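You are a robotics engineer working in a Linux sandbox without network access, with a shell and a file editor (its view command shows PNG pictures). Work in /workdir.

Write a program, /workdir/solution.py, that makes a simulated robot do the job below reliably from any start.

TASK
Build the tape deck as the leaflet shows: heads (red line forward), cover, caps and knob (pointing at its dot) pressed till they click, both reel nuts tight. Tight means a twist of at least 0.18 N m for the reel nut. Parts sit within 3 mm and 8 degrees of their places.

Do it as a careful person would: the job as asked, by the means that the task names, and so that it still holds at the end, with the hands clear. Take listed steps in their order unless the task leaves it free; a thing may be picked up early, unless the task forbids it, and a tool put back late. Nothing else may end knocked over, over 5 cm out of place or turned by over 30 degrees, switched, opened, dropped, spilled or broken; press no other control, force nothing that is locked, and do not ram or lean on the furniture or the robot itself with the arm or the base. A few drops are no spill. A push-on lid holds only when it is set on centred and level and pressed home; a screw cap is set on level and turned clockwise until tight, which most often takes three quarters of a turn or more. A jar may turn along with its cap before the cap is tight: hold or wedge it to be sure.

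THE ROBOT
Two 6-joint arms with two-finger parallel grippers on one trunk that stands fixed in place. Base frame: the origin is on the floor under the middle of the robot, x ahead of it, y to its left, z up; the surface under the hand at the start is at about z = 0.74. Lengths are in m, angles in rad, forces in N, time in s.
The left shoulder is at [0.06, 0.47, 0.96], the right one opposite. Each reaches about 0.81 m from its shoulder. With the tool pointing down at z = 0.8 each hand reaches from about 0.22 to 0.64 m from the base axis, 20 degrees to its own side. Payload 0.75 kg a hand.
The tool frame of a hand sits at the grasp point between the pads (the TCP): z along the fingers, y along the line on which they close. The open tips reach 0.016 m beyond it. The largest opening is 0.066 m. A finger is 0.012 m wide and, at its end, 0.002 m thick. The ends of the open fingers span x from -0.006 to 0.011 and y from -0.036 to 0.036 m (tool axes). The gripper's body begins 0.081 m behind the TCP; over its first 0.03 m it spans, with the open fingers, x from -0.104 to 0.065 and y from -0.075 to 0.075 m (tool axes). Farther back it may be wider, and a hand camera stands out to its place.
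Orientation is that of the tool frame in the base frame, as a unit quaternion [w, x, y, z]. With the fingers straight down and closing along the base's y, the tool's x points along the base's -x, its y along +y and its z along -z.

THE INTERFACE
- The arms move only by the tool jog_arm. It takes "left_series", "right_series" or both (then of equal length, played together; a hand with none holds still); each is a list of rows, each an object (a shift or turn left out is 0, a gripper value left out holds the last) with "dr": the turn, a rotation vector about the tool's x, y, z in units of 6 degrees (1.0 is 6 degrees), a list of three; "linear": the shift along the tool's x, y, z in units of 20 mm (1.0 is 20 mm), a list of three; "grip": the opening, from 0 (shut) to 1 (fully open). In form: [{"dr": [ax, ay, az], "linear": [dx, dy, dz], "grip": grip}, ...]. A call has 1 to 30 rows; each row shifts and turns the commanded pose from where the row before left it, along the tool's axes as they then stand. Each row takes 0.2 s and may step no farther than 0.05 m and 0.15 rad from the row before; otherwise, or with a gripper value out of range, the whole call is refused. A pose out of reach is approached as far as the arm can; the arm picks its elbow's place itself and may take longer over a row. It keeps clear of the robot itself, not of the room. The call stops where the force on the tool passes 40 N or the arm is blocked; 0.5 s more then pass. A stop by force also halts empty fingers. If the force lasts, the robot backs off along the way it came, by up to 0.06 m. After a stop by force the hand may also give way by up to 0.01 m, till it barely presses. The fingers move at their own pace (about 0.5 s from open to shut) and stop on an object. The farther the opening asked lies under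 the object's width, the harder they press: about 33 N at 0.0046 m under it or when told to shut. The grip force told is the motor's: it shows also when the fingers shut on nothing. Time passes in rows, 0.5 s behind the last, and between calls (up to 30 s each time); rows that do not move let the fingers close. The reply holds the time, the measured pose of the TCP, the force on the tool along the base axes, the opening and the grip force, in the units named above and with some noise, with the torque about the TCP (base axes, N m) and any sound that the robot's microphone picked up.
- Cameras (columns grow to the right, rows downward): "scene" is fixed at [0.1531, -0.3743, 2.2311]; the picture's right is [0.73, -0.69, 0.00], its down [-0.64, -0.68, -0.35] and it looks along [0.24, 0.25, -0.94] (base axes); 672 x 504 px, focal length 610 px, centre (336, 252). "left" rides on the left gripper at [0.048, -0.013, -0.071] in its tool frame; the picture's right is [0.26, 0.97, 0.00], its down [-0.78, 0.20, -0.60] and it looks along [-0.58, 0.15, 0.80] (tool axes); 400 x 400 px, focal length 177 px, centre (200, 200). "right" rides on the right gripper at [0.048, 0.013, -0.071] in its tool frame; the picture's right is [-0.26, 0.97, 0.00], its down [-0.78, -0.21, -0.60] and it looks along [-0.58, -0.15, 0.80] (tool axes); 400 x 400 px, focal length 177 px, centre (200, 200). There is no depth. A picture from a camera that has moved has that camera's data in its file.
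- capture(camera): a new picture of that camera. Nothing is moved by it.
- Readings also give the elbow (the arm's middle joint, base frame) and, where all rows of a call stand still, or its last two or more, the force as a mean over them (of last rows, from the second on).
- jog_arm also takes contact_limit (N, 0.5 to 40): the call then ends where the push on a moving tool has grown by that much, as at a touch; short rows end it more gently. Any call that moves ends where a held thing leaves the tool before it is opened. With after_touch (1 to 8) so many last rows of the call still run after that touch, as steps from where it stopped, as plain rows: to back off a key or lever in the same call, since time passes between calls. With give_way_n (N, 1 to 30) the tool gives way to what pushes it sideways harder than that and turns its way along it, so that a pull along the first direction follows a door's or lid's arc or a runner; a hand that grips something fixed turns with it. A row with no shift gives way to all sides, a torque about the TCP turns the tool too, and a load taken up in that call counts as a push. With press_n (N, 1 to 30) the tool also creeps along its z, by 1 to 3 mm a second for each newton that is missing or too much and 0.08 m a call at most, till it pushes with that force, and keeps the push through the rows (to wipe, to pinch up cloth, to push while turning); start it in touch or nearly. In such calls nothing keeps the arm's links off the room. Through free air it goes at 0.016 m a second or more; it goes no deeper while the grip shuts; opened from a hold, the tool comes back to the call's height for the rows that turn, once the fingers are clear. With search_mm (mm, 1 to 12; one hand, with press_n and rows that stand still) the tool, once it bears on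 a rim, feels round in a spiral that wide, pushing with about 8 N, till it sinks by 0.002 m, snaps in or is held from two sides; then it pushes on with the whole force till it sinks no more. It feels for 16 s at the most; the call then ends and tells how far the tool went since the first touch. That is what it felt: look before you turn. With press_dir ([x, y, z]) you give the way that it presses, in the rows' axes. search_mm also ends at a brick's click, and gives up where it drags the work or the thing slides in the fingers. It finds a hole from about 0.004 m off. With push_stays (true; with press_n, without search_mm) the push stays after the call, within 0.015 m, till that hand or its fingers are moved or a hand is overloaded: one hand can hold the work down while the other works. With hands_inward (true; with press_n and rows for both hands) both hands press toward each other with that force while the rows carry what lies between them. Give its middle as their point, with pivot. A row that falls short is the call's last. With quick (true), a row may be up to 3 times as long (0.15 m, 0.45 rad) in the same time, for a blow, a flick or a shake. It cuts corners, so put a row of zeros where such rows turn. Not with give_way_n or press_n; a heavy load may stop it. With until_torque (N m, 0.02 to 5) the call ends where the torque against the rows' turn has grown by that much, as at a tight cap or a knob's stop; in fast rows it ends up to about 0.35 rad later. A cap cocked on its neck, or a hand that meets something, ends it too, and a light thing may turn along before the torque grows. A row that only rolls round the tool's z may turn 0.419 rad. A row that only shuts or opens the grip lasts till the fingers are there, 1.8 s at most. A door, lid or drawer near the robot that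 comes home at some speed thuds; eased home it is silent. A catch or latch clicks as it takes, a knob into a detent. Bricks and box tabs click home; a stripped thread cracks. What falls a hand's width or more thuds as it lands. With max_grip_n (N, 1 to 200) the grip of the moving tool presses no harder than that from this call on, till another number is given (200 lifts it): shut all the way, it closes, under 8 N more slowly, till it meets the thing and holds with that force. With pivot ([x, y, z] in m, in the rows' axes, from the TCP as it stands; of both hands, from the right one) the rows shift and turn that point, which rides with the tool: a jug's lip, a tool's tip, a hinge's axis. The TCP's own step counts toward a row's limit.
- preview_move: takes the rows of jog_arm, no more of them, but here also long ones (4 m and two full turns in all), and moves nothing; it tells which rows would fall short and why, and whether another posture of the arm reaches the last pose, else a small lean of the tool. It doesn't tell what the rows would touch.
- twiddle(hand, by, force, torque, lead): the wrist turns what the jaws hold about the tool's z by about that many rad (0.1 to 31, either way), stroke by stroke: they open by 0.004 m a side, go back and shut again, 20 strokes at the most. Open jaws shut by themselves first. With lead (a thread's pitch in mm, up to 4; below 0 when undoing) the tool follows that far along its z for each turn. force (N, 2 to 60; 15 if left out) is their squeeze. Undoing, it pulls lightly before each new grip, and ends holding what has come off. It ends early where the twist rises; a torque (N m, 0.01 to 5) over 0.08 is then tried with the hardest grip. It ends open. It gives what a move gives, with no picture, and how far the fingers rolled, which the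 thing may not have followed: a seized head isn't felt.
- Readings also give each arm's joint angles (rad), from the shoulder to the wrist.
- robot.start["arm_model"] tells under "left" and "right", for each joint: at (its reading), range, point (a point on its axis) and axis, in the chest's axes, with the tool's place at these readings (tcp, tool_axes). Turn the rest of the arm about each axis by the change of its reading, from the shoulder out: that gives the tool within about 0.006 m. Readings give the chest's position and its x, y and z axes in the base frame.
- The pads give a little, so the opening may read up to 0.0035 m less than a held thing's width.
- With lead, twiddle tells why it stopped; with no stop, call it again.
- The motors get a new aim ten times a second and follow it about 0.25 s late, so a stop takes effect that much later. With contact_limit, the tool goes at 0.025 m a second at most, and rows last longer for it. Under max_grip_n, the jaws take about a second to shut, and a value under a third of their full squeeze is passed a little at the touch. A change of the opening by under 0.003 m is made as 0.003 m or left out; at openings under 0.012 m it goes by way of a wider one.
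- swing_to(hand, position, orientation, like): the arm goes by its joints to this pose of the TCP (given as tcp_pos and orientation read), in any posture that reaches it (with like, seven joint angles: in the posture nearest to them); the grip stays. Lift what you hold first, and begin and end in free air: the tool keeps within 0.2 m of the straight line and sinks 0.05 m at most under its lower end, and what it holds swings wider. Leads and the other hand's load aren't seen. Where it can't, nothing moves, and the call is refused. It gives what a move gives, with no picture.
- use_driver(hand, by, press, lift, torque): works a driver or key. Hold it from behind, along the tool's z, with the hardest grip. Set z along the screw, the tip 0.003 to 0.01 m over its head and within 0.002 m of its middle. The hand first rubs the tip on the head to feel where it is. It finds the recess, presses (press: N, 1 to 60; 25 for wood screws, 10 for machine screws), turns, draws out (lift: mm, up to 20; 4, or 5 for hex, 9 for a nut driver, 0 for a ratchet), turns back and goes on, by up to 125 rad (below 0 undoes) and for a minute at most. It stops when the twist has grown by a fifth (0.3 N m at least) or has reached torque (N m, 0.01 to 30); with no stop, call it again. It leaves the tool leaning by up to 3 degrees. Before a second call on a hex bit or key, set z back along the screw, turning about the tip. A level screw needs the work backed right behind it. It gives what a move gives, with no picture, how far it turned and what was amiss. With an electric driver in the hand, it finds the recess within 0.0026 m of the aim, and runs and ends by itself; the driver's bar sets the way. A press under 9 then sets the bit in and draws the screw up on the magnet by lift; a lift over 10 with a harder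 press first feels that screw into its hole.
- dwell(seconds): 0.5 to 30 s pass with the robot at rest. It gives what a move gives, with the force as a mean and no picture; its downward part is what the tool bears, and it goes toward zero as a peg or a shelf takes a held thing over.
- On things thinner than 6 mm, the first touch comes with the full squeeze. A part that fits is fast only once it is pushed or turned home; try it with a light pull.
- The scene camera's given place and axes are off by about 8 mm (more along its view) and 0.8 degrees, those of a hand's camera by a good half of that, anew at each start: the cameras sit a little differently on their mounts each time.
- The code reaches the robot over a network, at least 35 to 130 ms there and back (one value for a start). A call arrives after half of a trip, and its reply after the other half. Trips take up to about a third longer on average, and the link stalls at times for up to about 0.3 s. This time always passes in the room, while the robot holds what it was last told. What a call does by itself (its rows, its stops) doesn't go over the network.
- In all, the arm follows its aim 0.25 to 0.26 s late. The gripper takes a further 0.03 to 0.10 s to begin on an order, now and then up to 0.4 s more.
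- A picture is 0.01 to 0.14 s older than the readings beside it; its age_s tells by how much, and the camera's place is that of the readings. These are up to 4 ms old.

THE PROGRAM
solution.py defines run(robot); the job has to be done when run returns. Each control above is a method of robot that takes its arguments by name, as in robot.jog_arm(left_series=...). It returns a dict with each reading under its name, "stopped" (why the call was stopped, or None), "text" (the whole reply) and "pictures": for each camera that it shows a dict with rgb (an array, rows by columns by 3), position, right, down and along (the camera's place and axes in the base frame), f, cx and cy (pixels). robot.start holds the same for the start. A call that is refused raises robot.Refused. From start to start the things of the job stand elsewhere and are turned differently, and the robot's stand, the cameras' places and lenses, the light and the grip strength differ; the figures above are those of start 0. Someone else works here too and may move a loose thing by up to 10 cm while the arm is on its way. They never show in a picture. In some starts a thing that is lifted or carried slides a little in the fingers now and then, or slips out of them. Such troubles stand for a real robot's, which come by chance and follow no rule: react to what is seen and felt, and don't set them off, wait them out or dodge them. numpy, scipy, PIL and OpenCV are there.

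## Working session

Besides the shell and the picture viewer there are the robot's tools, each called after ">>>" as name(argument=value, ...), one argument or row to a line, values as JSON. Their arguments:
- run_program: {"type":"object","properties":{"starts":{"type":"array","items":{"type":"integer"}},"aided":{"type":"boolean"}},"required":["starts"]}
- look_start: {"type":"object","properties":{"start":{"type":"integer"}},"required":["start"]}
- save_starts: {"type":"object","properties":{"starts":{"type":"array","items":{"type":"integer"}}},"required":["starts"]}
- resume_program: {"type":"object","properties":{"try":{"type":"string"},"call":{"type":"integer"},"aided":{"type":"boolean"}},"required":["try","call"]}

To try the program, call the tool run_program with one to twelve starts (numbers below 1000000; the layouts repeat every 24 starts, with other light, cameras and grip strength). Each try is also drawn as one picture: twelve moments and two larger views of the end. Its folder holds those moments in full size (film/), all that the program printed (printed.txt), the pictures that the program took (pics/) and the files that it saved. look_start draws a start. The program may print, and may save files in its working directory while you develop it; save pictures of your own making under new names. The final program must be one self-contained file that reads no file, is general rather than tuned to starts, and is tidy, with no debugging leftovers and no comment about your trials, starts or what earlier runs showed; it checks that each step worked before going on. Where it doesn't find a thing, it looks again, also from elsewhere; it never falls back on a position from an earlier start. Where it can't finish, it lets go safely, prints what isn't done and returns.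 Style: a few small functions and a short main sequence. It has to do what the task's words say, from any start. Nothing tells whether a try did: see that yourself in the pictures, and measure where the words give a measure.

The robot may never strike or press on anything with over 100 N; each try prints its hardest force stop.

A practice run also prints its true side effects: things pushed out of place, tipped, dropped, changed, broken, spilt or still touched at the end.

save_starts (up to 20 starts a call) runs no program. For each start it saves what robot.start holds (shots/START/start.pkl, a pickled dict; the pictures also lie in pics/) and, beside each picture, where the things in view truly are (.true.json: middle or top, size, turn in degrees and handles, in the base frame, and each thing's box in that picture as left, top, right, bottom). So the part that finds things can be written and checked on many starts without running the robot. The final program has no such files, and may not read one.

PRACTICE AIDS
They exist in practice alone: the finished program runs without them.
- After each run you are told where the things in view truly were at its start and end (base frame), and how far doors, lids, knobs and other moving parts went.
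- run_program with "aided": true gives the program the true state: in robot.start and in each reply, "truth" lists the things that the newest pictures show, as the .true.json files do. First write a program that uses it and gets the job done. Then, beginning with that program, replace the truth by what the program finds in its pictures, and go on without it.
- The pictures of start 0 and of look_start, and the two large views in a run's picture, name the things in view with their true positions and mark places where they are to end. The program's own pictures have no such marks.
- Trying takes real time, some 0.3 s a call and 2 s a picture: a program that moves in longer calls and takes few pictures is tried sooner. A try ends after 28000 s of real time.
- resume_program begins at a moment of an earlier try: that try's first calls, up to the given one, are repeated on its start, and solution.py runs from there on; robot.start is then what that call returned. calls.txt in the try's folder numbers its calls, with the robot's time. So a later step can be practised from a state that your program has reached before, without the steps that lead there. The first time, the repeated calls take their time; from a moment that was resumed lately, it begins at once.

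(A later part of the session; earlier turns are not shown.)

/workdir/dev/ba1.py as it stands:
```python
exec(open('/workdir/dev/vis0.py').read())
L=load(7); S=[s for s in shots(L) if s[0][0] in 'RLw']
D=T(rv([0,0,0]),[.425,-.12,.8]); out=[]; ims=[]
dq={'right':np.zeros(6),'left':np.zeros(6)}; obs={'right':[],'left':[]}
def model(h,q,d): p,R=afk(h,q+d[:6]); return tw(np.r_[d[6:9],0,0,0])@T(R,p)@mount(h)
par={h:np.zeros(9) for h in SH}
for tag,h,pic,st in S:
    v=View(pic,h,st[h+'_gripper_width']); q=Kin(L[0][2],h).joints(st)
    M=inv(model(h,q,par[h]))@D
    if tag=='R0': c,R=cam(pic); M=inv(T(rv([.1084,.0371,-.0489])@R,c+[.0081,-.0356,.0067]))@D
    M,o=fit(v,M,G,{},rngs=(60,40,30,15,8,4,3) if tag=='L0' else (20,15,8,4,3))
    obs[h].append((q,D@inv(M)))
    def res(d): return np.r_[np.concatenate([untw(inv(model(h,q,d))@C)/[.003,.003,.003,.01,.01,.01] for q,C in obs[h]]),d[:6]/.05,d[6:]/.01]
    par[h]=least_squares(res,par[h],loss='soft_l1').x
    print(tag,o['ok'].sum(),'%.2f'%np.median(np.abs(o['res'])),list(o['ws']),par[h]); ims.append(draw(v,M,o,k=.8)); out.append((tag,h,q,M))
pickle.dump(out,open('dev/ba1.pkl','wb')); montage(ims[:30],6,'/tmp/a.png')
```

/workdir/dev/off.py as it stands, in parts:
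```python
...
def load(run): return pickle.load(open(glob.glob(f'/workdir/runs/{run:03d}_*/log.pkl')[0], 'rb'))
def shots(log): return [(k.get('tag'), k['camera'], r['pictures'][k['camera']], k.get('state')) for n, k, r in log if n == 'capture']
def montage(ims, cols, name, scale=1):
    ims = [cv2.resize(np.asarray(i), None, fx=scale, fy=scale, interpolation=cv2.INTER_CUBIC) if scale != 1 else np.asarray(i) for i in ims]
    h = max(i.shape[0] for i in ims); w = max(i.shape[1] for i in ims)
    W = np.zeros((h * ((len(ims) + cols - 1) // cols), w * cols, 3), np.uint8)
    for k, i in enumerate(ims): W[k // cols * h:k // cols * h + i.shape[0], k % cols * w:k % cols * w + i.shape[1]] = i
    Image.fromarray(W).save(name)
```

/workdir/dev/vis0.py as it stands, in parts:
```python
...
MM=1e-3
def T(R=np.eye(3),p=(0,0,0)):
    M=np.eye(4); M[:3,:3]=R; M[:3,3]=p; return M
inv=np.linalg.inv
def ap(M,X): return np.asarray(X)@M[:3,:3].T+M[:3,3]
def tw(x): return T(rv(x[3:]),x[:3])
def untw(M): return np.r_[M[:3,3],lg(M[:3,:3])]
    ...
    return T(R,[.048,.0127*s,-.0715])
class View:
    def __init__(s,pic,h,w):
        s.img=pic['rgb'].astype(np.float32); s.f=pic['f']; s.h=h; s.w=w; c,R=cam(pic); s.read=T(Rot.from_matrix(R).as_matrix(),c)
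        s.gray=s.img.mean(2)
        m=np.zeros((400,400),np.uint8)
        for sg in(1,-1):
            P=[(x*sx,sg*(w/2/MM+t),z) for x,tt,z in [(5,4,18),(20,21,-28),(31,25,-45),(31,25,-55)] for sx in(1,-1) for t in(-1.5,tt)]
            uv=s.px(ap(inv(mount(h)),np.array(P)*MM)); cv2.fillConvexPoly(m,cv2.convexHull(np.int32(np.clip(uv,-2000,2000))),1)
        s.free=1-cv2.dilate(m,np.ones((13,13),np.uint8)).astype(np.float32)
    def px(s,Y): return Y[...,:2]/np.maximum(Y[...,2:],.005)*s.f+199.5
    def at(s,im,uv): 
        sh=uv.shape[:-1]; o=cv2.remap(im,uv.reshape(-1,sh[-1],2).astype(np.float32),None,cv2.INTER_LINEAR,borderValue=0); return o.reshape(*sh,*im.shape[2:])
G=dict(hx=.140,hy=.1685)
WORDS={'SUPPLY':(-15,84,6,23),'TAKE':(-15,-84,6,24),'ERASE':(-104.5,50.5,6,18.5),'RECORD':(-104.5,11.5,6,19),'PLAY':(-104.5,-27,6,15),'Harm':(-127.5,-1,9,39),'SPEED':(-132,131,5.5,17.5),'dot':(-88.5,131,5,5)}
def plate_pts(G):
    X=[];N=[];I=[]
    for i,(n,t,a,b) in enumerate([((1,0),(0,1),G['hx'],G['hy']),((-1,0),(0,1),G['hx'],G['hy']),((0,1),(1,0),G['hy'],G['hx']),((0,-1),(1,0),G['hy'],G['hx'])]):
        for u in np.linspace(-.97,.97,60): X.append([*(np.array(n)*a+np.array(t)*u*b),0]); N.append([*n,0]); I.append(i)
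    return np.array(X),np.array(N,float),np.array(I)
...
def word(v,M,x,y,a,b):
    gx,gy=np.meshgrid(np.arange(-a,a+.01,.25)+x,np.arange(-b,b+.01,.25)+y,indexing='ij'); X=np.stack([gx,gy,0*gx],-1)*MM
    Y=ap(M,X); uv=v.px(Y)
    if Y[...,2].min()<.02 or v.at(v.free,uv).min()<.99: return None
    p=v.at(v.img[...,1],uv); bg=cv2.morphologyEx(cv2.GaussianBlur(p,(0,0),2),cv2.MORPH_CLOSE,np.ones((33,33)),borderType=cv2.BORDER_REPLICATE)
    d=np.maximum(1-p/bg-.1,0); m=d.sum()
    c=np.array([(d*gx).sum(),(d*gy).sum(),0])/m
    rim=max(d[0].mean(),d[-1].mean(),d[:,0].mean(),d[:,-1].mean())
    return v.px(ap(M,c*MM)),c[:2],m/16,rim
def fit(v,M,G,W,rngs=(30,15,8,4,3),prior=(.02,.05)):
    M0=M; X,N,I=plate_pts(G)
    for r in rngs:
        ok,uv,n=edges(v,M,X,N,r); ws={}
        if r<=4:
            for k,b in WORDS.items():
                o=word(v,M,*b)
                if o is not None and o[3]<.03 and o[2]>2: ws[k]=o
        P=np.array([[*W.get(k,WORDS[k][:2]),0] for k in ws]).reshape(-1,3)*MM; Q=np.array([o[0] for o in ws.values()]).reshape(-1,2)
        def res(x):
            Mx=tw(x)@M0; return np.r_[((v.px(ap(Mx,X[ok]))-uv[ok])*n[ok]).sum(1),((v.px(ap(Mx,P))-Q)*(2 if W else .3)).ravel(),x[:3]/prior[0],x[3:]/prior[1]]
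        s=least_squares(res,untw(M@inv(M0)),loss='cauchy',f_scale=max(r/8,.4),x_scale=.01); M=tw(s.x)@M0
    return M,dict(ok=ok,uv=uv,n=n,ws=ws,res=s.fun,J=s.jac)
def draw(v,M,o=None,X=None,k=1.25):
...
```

View /tmp/a.png

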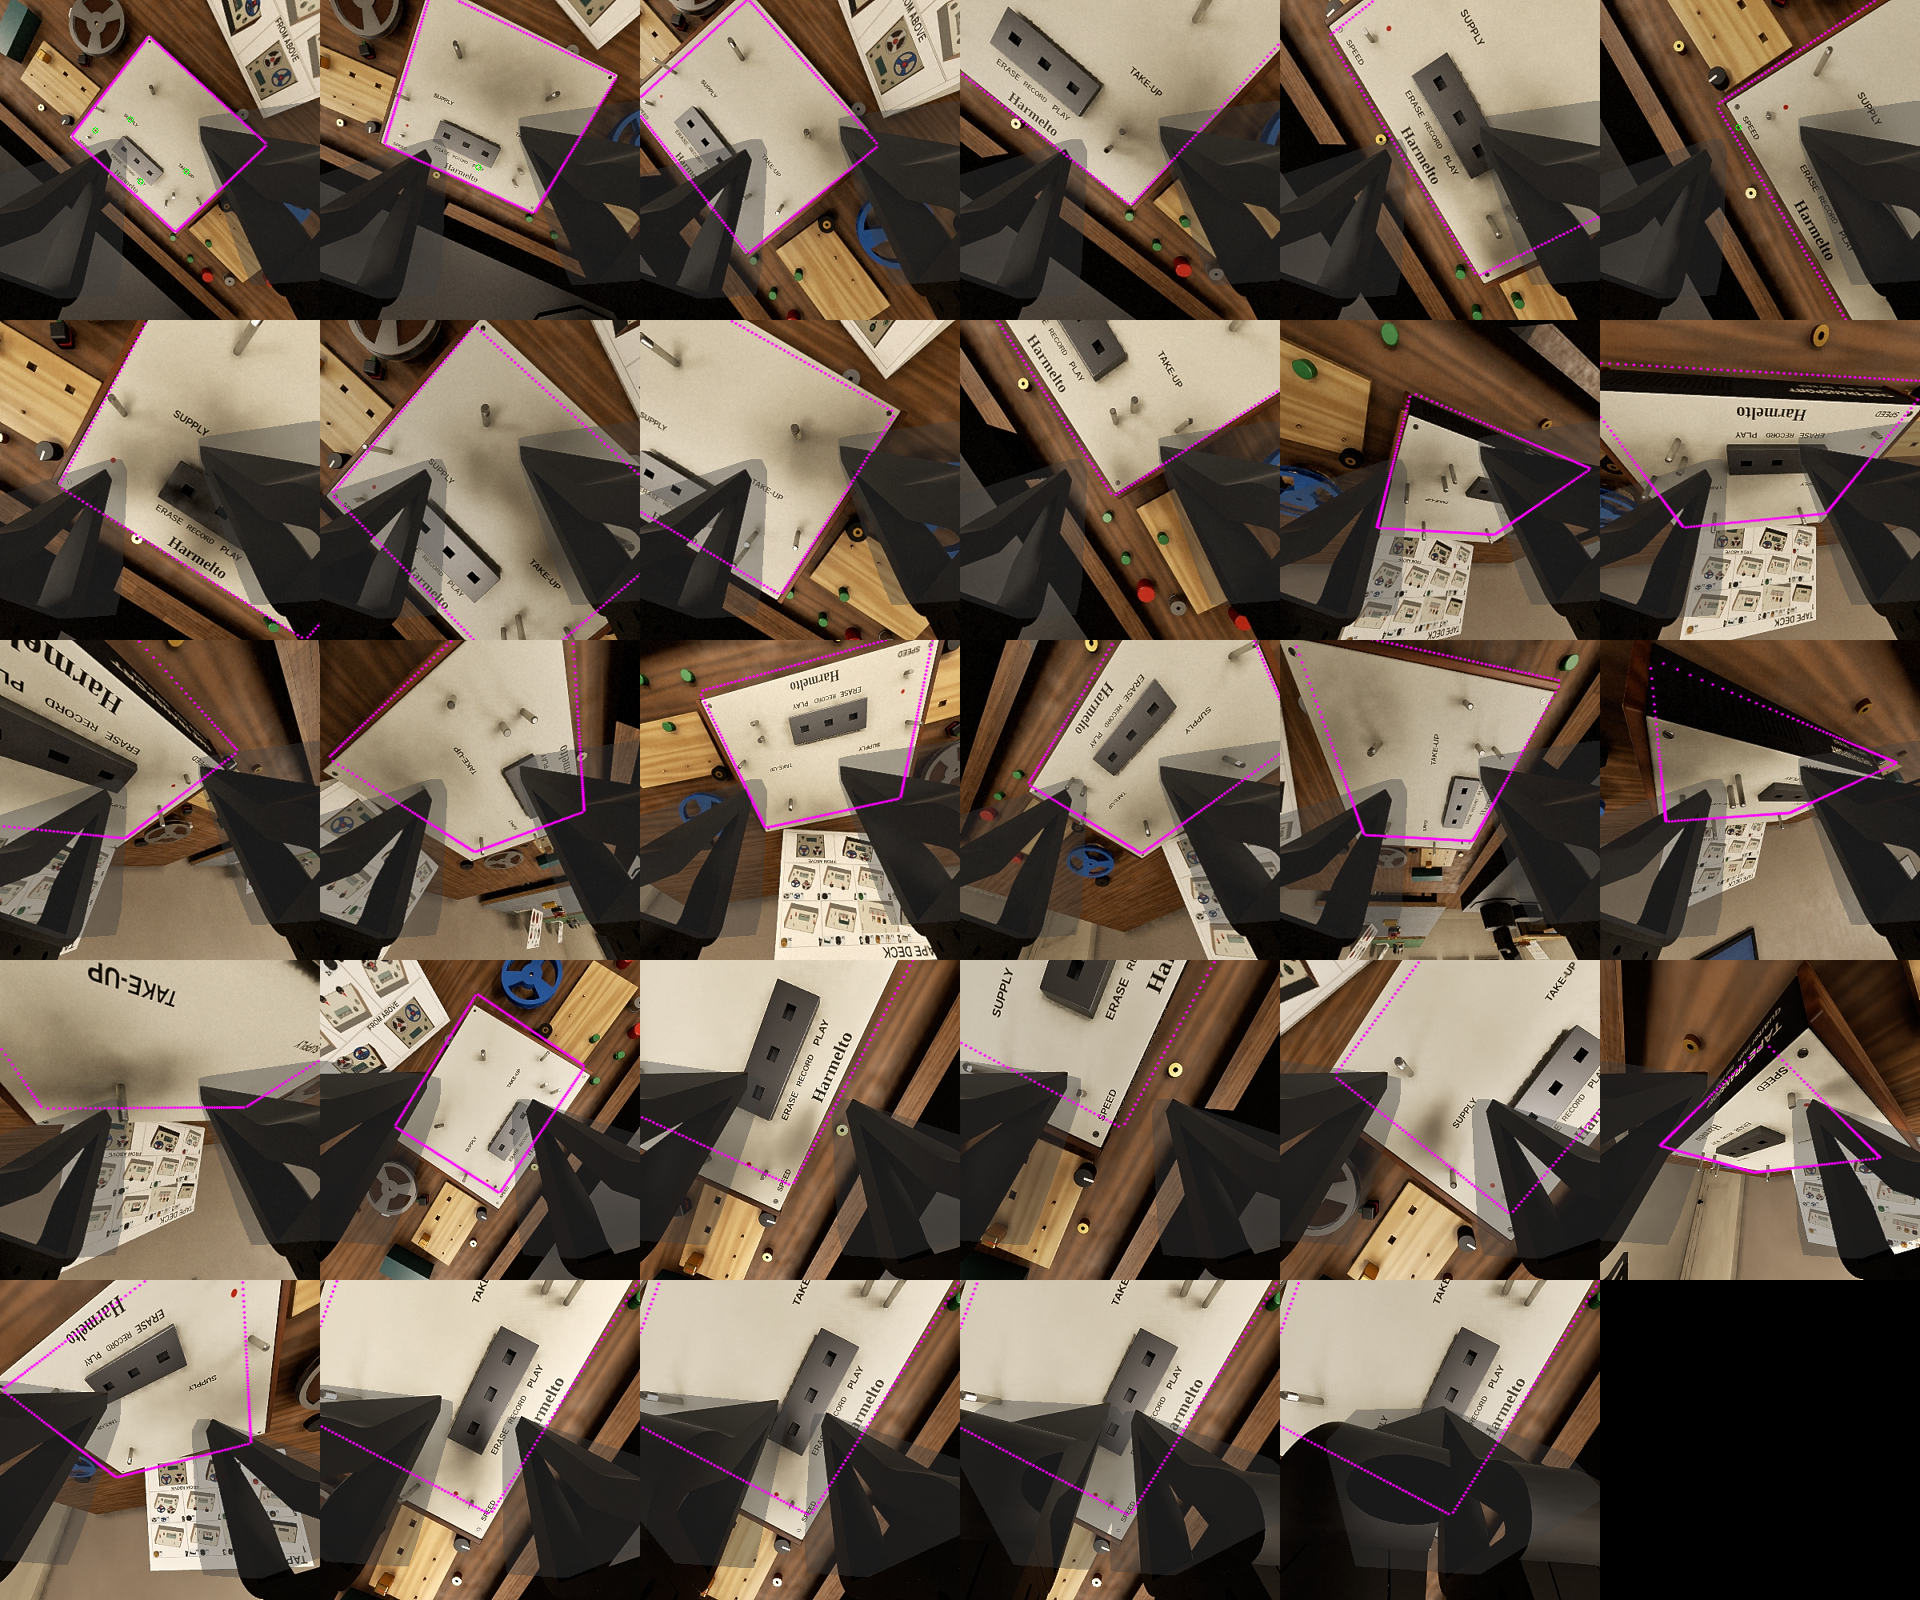

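```bash
cd /workdir && python3 - <<'EOF'
s=open('dev/vis0.py').read()
s=s.replace("class View:","""def gn(res,x,scale=None,it=5,nprior=0):
    x=np.array(x,float)
    for _ in range(it):
        r=res(x); J=np.stack([(res(x+e*1e-6)-r)/1e-6 for e in np.eye(len(x))],1)
        w=np.ones(len(r)) if scale is None else 1/(1+(r/scale)**2)
        if nprior: w[-nprior:]=1
        H=J.T@(J*w[:,None]); x=x-np.linalg.solve(H,J.T@(w*r))
    return x,H,res(x)
class View:""")
s=s.replace("s=least_squares(res,untw(M@inv(M0)),loss='cauchy',f_scale=max(r/8,.4),x_scale=.01); M=tw(s.x)@M0","x,H,rr=gn(res,untw(M@inv(M0)),max(r/4,.5),nprior=6); M=tw(x)@M0").replace("res=s.fun,J=s.jac","res=rr,H=H")
s=s.replace("m=d.sum()","m=d.sum()+1e-9")
open('dev/vis0.py','w').write(s)
s=open('dev/ba1.py').read()
s=s.replace("par[h]=least_squares(res,par[h],loss='soft_l1').x","par[h]=gn(res,par[h],3,nprior=9)[0]")
s=s.replace("(60,40,30,15,8,4,3) if tag=='L0' else (20,15,8,4,3))","(60,40,30,15,8,4,3) if tag in('L0','R10') else (30,20,15,8,4,3),prior=(.01,.02))")
open('dev/ba1.py','w').write(s)
EOF
python3 dev/ba1.py
```

```text
R0 136 0.04 ['SUPPLY', 'TAKE', 'PLAY', 'dot'] [-0.0467 -0.0298  0.0206  0.0993 -0.0255 -0.0123  0.0014 -0.0153 -0.0061]
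R1 121 0.06 ['SUPPLY', 'RECORD', 'PLAY', 'dot'] [-0.0391 -0.029   0.0235  0.0942 -0.032  -0.0052  0.0008 -0.0181 -0.0059]
R2 109 0.05 ['SUPPLY', 'ERASE', 'dot'] [-0.0346 -0.0139  0.0084  0.0936 -0.0306 -0.0014 -0.     -0.0236 -0.0055]
R3 62 0.03 [] [-0.0323 -0.014   0.0088  0.0929 -0.031  -0.0002  0.0004 -0.0244 -0.0053]
R4 62 0.03 ['SUPPLY', 'ERASE', 'RECORD', 'PLAY', 'SPEED'] [-0.0279 -0.0049 -0.0015  0.0901 -0.0307  0.0057 -0.0013 -0.0269 -0.0056]
R5 66 0.01 [] [-0.0226  0.0006 -0.0074  0.0856 -0.0325  0.0133 -0.0018 -0.0286 -0.0048]
R6 57 0.02 [] [-0.0236 -0.0008 -0.0065  0.0855 -0.0318  0.0121 -0.0018 -0.0279 -0.005 ]
R7 91 0.05 [] [-0.0223  0.0005 -0.0076  0.0852 -0.0318  0.0135 -0.0012 -0.0281 -0.0052]
R8 71 0.03 [] [-0.0243  0.005  -0.0126  0.0871 -0.0308  0.01   -0.0025 -0.029  -0.0051]
R9 58 0.03 [] [-0.0252  0.0035 -0.0105  0.0872 -0.0304  0.009  -0.0028 -0.0285 -0.0049]
R10 54 0.06 ['TAKE'] [-0.03    0.0022 -0.0085  0.091  -0.0289  0.0023 -0.0045 -0.0268 -0.0047]
R11 82 0.10 ['RECORD', 'PLAY', 'Harm'] [-0.0308  0.0073 -0.0135  0.0918 -0.0287  0.0013 -0.0064 -0.0272 -0.0041]
R12 65 0.03 [] [-0.0277  0.0134 -0.0198  0.0899 -0.0292  0.0059 -0.0076 -0.0293 -0.0035]
R13 100 0.08 ['SUPPLY', 'TAKE'] [-0.0281  0.0128 -0.0192  0.0885 -0.0286  0.0073 -0.0084 -0.0292 -0.0038]
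R14 140 0.04 ['SUPPLY', 'TAKE', 'ERASE', 'RECORD', 'PLAY', 'Harm'] [-0.0268  0.0105 -0.0166  0.0877 -0.029   0.0095 -0.0081 -0.0286 -0.0039]
R15 99 0.04 ['SUPPLY', 'TAKE', 'ERASE', 'RECORD', 'PLAY', 'Harm'] [-0.0262  0.0102 -0.0159  0.0879 -0.0296  0.01   -0.0081 -0.0281 -0.0039]
R16 95 0.06 ['SUPPLY', 'TAKE', 'ERASE', 'RECORD', 'SPEED'] [-0.0277  0.0142 -0.0208  0.087  -0.0287  0.0097 -0.0098 -0.0291 -0.0037]
R17 72 0.04 [] [-0.0277  0.0106 -0.0168  0.0867 -0.0287  0.01   -0.0098 -0.0283 -0.0043]
R18 23 0.07 [] [-0.0276  0.0118 -0.018   0.0867 -0.0284  0.0101 -0.0102 -0.0284 -0.0046]
L0 106 0.11 ['SUPPLY', 'TAKE', 'SPEED'] [ 0.0314  0.0302 -0.0165 -0.0629 -0.0361  0.0165 -0.0004 -0.0113 -0.0012]
L1 31 0.03 [] [ 0.033   0.034  -0.0223 -0.0646 -0.0367  0.0185 -0.0026 -0.0118 -0.0023]
L2 38 0.05 [] [ 0.0327  0.0295 -0.0083 -0.0657 -0.0456  0.0182 -0.0044 -0.0131 -0.0006]
L3 43 0.04 [] [ 0.0323  0.0287 -0.0068 -0.0672 -0.0449  0.0176 -0.0048 -0.0137 -0.0008]
L4 79 0.04 ['TAKE', 'ERASE', 'RECORD', 'PLAY'] [ 0.0304  0.0262 -0.0105 -0.0691 -0.0394  0.0166 -0.0059 -0.0148 -0.0039]
L5 94 0.05 ['SUPPLY', 'ERASE', 'RECORD', 'PLAY', 'Harm'] [ 0.0328  0.016   0.0068 -0.0761 -0.0456  0.0244 -0.0031 -0.0175 -0.004 ]
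w0.05 35 0.03 ['PLAY', 'SPEED'] [ 0.0331  0.0176  0.0064 -0.0764 -0.0466  0.0247 -0.0032 -0.0172 -0.0039]
w0.03 28 0.02 ['PLAY'] [ 0.0334  0.019   0.0059 -0.0765 -0.0473  0.0249 -0.0033 -0.0168 -0.0038]
w0.016 28 0.01 [] [ 0.0338  0.0207  0.0038 -0.0765 -0.0473  0.0254 -0.0034 -0.0169 -0.004 ]
w0 17 0.08 ['PLAY'] [ 0.0337  0.0214  0.0037 -0.0766 -0.0475  0.0255 -0.0035 -0.0167 -0.0039]
```

```bash
cd /workdir && cat > dev/ba2.py <<'EOF'
exec(open('/workdir/dev/vis0.py').read())
L=load(7); S={s[0]:s for s in shots(L)}; V=pickle.load(open('dev/ba1.pkl','rb'))
acc=np.zeros((1200,1440,3)); ws=np.zeros((1200,1440,1))+1e-6
gx,gy=np.meshgrid(np.linspace(.15,-.15,1200),np.linspace(.18,-.18,1440),indexing='ij')
for tag,h,q,M in V:
    v=View(S[tag][2],h,S[tag][3][h+'_gripper_width'])
    if tag not in('R0','R1','R2','R4','R13','R14','R15','R16','R11','L0','L5'): continue
    Y=ap(M,np.stack([gx,gy,0*gx],-1)); uv=v.px(Y); w=(v.at(v.free,uv)*(Y[...,2]>.02)/np.linalg.norm(Y,axis=-1)**4)[...,None]
    acc+=v.at(v.img,uv)*w; ws+=w
im=(acc/ws).astype(np.uint8)
for k,(x,y,a,b) in WORDS.items(): cv2.rectangle(im,(int((180-y-b)*4),int((150-x-a)*4)),(int((180-y+b)*4),int((150-x+a)*4)),(0,0,255))
montage([im[600:]],1,'/tmp/a.png')
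EOF
python3 dev/ba2.py
```

```text
(no output)
```

View /tmp/a.png

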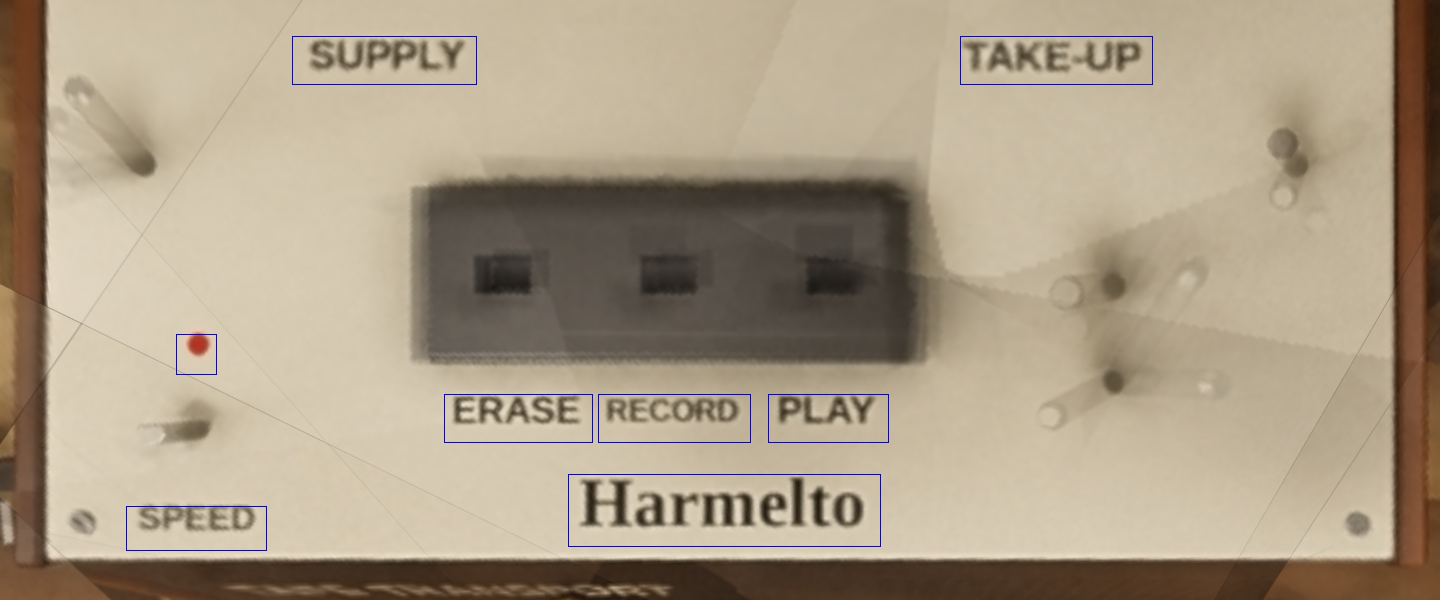

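```bash
cd /workdir && python3 - <<'EOF'
s=open('dev/vis0.py').read()
i=s.index("WORDS={"); j=s.index("\n",i)
s=s[:i]+"WORDS={'SUPPLY':(-14,83.2,6.5,22),'TAKE':(-14,-83.2,6.5,25),'ERASE':(-102.7,50.9,6,18.5),'RECORD':(-102.7,11.9,6,19.5),'PLAY':(-102.7,-26.7,6,15),'Harm':(-125.8,-.5,9,38.5),'SPEED':(-129.6,130.9,6,17.5),'dot':(-86,130.5,5.5,5.5)}"+s[j:]
open('dev/vis0.py','w').write(s)
EOF
cat > dev/ba3.py <<'EOF'
exec(open('/workdir/dev/vis0.py').read())
L=load(7); S={s[0]:s for s in shots(L)}; V=pickle.load(open('dev/ba1.pkl','rb'))
views=[View(S[t][2],h,S[t][3][h+'_gripper_width']) for t,h,q,M in V]; Ms=[x[3] for x in V]; W={}
names=list(WORDS)
for it in range(3):
    obs=[]
    for i,v in enumerate(views):
        Ms[i],o=fit(v,Ms[i],G,W,rngs=(6,4,3),prior=(.01,.02)); obs.append(o)
    I=plate_pts(G)[2]
    def res(x):
        Gx=dict(hx=x[0],hy=G['hy']); X=plate_pts(Gx)[0]; r=[]
        for i,(v,o) in enumerate(zip(views,obs)):
            d=x[17+6*i:23+6*i]; M=tw(d)@Ms[i]; ok=o['ok']
            r.append(((v.px(ap(M,X[ok]))-o['uv'][ok])*o['n'][ok]).sum(1))
            for k,w in o['ws'].items(): j=names.index(k); r.append(2*(v.px(ap(M,np.r_[x[1+2*j:3+2*j],0]))-w[0]))
            r.append(d*10)
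        return np.concatenate(r)
    x=np.r_[G['hx'],np.ravel([W.get(k,WORDS[k][:2]) for k in names])*MM,np.zeros(6*len(views))]
    x,H,r=gn(res,x,.4,it=3); G['hx']=x[0]; W={k:x[1+2*j:3+2*j]/MM for j,k in enumerate(names)}
    Ms=[tw(x[17+6*i:23+6*i])@M for i,M in enumerate(Ms)]
    print(G,W,np.median(np.abs(r)))
out=[]
for (t,h,q,_),v,M in zip(V,views,Ms):
    M,o=fit(v,M,G,W,rngs=(3,),prior=(.1,.2)); out.append((t,h,q,M,o['H']))
    print(t,o['ok'].sum(),np.sqrt(np.diag(inv(o['H'])))*.15*1e3,' '.join('%s %.1f %.1f m%.0f'%(k,*(w[1]-W[k]),w[2]) for k,w in o['ws'].items()))
pickle.dump((out,G,W),open('dev/ba3.pkl','wb'))
EOF
python3 dev/ba3.py
```

```text
{'hx': np.float64(0.14037911098002492), 'hy': 0.1685} {'SUPPLY': array([-14.1203,  84.763 ]), 'TAKE': array([-14.1618, -83.1067]), 'ERASE': array([-102.9012,   52.2331]), 'RECORD': array([-103.0388,   12.6192]), 'PLAY': array([-102.8811,  -24.9251]), 'Harm': array([-127.3566,    0.8016]), 'SPEED': array([-129.9592,  131.1923]), 'dot': array([-86.5265, 130.7017])} 0.028827994182815855
{'hx': np.float64(0.14037154548355893), 'hy': 0.1685} {'SUPPLY': array([-14.1309,  84.8003]), 'TAKE': array([-14.1971, -83.071 ]), 'ERASE': array([-102.9014,   52.2766]), 'RECORD': array([-103.0214,   12.6352]), 'PLAY': array([-102.9074,  -24.8466]), 'Harm': array([-127.3883,    0.6663]), 'SPEED': array([-129.9495,  131.1888]), 'dot': array([-86.5573, 130.7408])} 0.024316256268898363
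{'hx': np.float64(0.1403684146070862), 'hy': 0.1685} {'SUPPLY': array([-14.1309,  84.7863]), 'TAKE': array([-14.1986, -83.0801]), 'ERASE': array([-102.8995,   52.2625]), 'RECORD': array([-103.0173,   12.6069]), 'PLAY': array([-102.9088,  -24.8642]), 'Harm': array([-127.3969,    0.5915]), 'SPEED': array([-129.9517,  131.1888]), 'dot': array([-86.5572, 130.7311])} 0.023888713147900073
R0 124 [0.3792 0.2893 0.0669 0.7351 1.0411 0.2982] SUPPLY 0.1 -0.1 m50 TAKE 0.2 -0.4 m53 PLAY 0.1 0.2 m19 dot -0.1 -0.1 m8
R1 131 [0.184  0.1723 0.1004 0.5983 0.4486 0.2678] SUPPLY 0.1 0.7 m52 RECORD 0.1 -0.3 m23 PLAY 0.1 0.1 m19 dot 0.1 -0.2 m10
R2 125 [0.2852 0.1328 0.1602 0.465  0.7871 0.44  ] SUPPLY -0.0 0.1 m50 dot -0.4 0.0 m7
R3 63 [0.167  0.1379 0.0747 0.7817 0.8134 0.2056] TAKE 0.0 -0.1 m73 ERASE -0.0 -0.0 m33 RECORD -0.1 0.1 m27 PLAY -0.0 0.2 m26 Harm -0.0 -0.3 m147
R4 61 [0.1077 0.0987 0.0265 0.4758 0.6263 0.2088] SUPPLY -0.2 0.1 m62 ERASE -0.0 -0.0 m43 RECORD -0.0 -0.6 m37 PLAY 0.0 0.1 m37 Harm 0.1 -0.2 m179 SPEED -0.0 0.1 m32 dot 0.0 0.1 m13
R5 66 [0.2879 0.6851 0.4306 4.6158 1.835  0.3961] SPEED -0.1 -0.1 m40 dot 0.0 0.1 m14
R6 65 [0.1485 0.2834 0.0602 1.6142 0.7498 0.6528] ERASE -0.0 0.0 m41 Harm -0.1 -0.1 m207
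R7 96 [0.6194 0.2326 0.1343 0.4733 2.3985 1.3622] 
R8 65 [ 1.2601  3.8892  0.8657 14.7369  1.3175  5.317 ] 
R9 56 [0.1728 0.3259 0.2411 1.9381 0.8995 0.2486] TAKE -0.2 0.2 m68 RECORD -0.0 -0.0 m31 PLAY -0.1 -0.1 m29 Harm 0.1 0.1 m166
R10 60 [0.1405 0.3586 0.3135 1.2151 0.6151 1.0594] TAKE 0.4 -0.9 m68
R11 81 [0.0847 0.074  0.0335 0.4208 0.2982 0.2147] RECORD 0.5 0.1 m35 PLAY 0.3 -0.1 m33 Harm 0.4 0.2 m200 SPEED 0.3 0.2 m36
R12 62 [0.1815 0.1251 0.0515 0.616  1.0081 0.7897] ERASE -0.1 0.4 m49 RECORD -0.3 -0.1 m41 dot 0.1 -0.2 m13
R13 105 [0.1272 0.1257 0.0342 0.3718 0.4162 0.445 ] SUPPLY 0.1 -0.9 m44 TAKE 0.0 -0.0 m65
R14 142 [0.1683 0.1165 0.0503 0.4004 0.4064 0.3369] SUPPLY 0.1 0.5 m54 TAKE -0.0 0.9 m51 ERASE -0.0 -0.9 m40 RECORD 0.0 0.1 m28 PLAY -0.1 0.1 m26 Harm 0.1 0.5 m163 SPEED -0.0 -0.1 m36 dot 0.1 -0.1 m12
R15 96 [0.1951 0.1439 0.0567 0.4414 0.6385 0.5629] SUPPLY 0.0 -0.1 m57 TAKE 0.0 -0.0 m50 ERASE -0.0 -0.0 m42 RECORD -0.0 0.5 m29 PLAY 0.1 -0.4 m27 Harm 0.0 0.5 m163
R16 111 [0.1627 0.0799 0.0358 0.3225 0.4598 0.3739] SUPPLY 0.2 0.6 m55 TAKE -0.0 0.5 m61 ERASE -0.2 -0.4 m19 RECORD -0.1 -0.4 m18 SPEED -0.0 4.4 m8 dot 0.0 0.5 m2
R17 74 [0.4689 0.4091 0.4045 1.2586 0.86   0.8309] 
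R18 23 [10.3251  4.3143 11.5646 19.2974 18.1024  9.8052] 
L0 127 [0.2605 0.2688 0.0631 0.6847 0.7443 0.2752] SUPPLY -0.1 -0.1 m56 TAKE 0.1 0.0 m71 SPEED -0.1 0.5 m35 dot -0.1 -0.3 m10
L1 46 [0.396  0.293  0.0661 1.7979 2.5754 0.5189] ERASE -0.2 0.9 m51 RECORD 0.0 -0.0 m40 PLAY -0.0 0.1 m40 Harm -0.0 -0.2 m197 SPEED -0.1 -0.1 m46 dot -0.0 0.1 m15
L2 38 [ 2.8059  4.7564 14.6123 27.6236 14.3894  1.8319] 
L3 54 [ 9.9874  5.6284 11.4139 23.3458 11.6229  8.6274] 
L4 83 [0.0789 0.0705 0.0745 0.2613 0.4801 0.5956] TAKE -0.1 -0.3 m22 ERASE 0.2 -0.4 m37 RECORD 0.4 0.3 m31 PLAY 0.5 1.4 m20 SPEED 0.3 0.3 m45
L5 101 [0.1303 0.088  0.0309 0.3701 0.3576 0.524 ] SUPPLY -0.2 -0.3 m70 ERASE -0.0 -0.0 m54 RECORD 0.0 0.3 m39 PLAY 0.0 -0.2 m34 Harm 0.0 0.0 m203 dot -0.0 -0.0 m15
w0.05 55 [0.2532 0.1895 0.054  0.8058 1.2572 0.4095] PLAY -0.1 -0.1 m34 SPEED -0.0 0.0 m38 dot -0.1 0.1 m14
w0.03 37 [0.3652 0.3102 0.0663 1.2155 1.845  0.9316] PLAY 0.0 -0.0 m35
w0.016 30 [ 4.2319  7.2447  4.6481 16.0973 23.9746  5.9349] 
w0 32 [0.363  0.5403 0.2255 2.7209 2.0694 1.5067] PLAY -0.0 -0.0 m35
```

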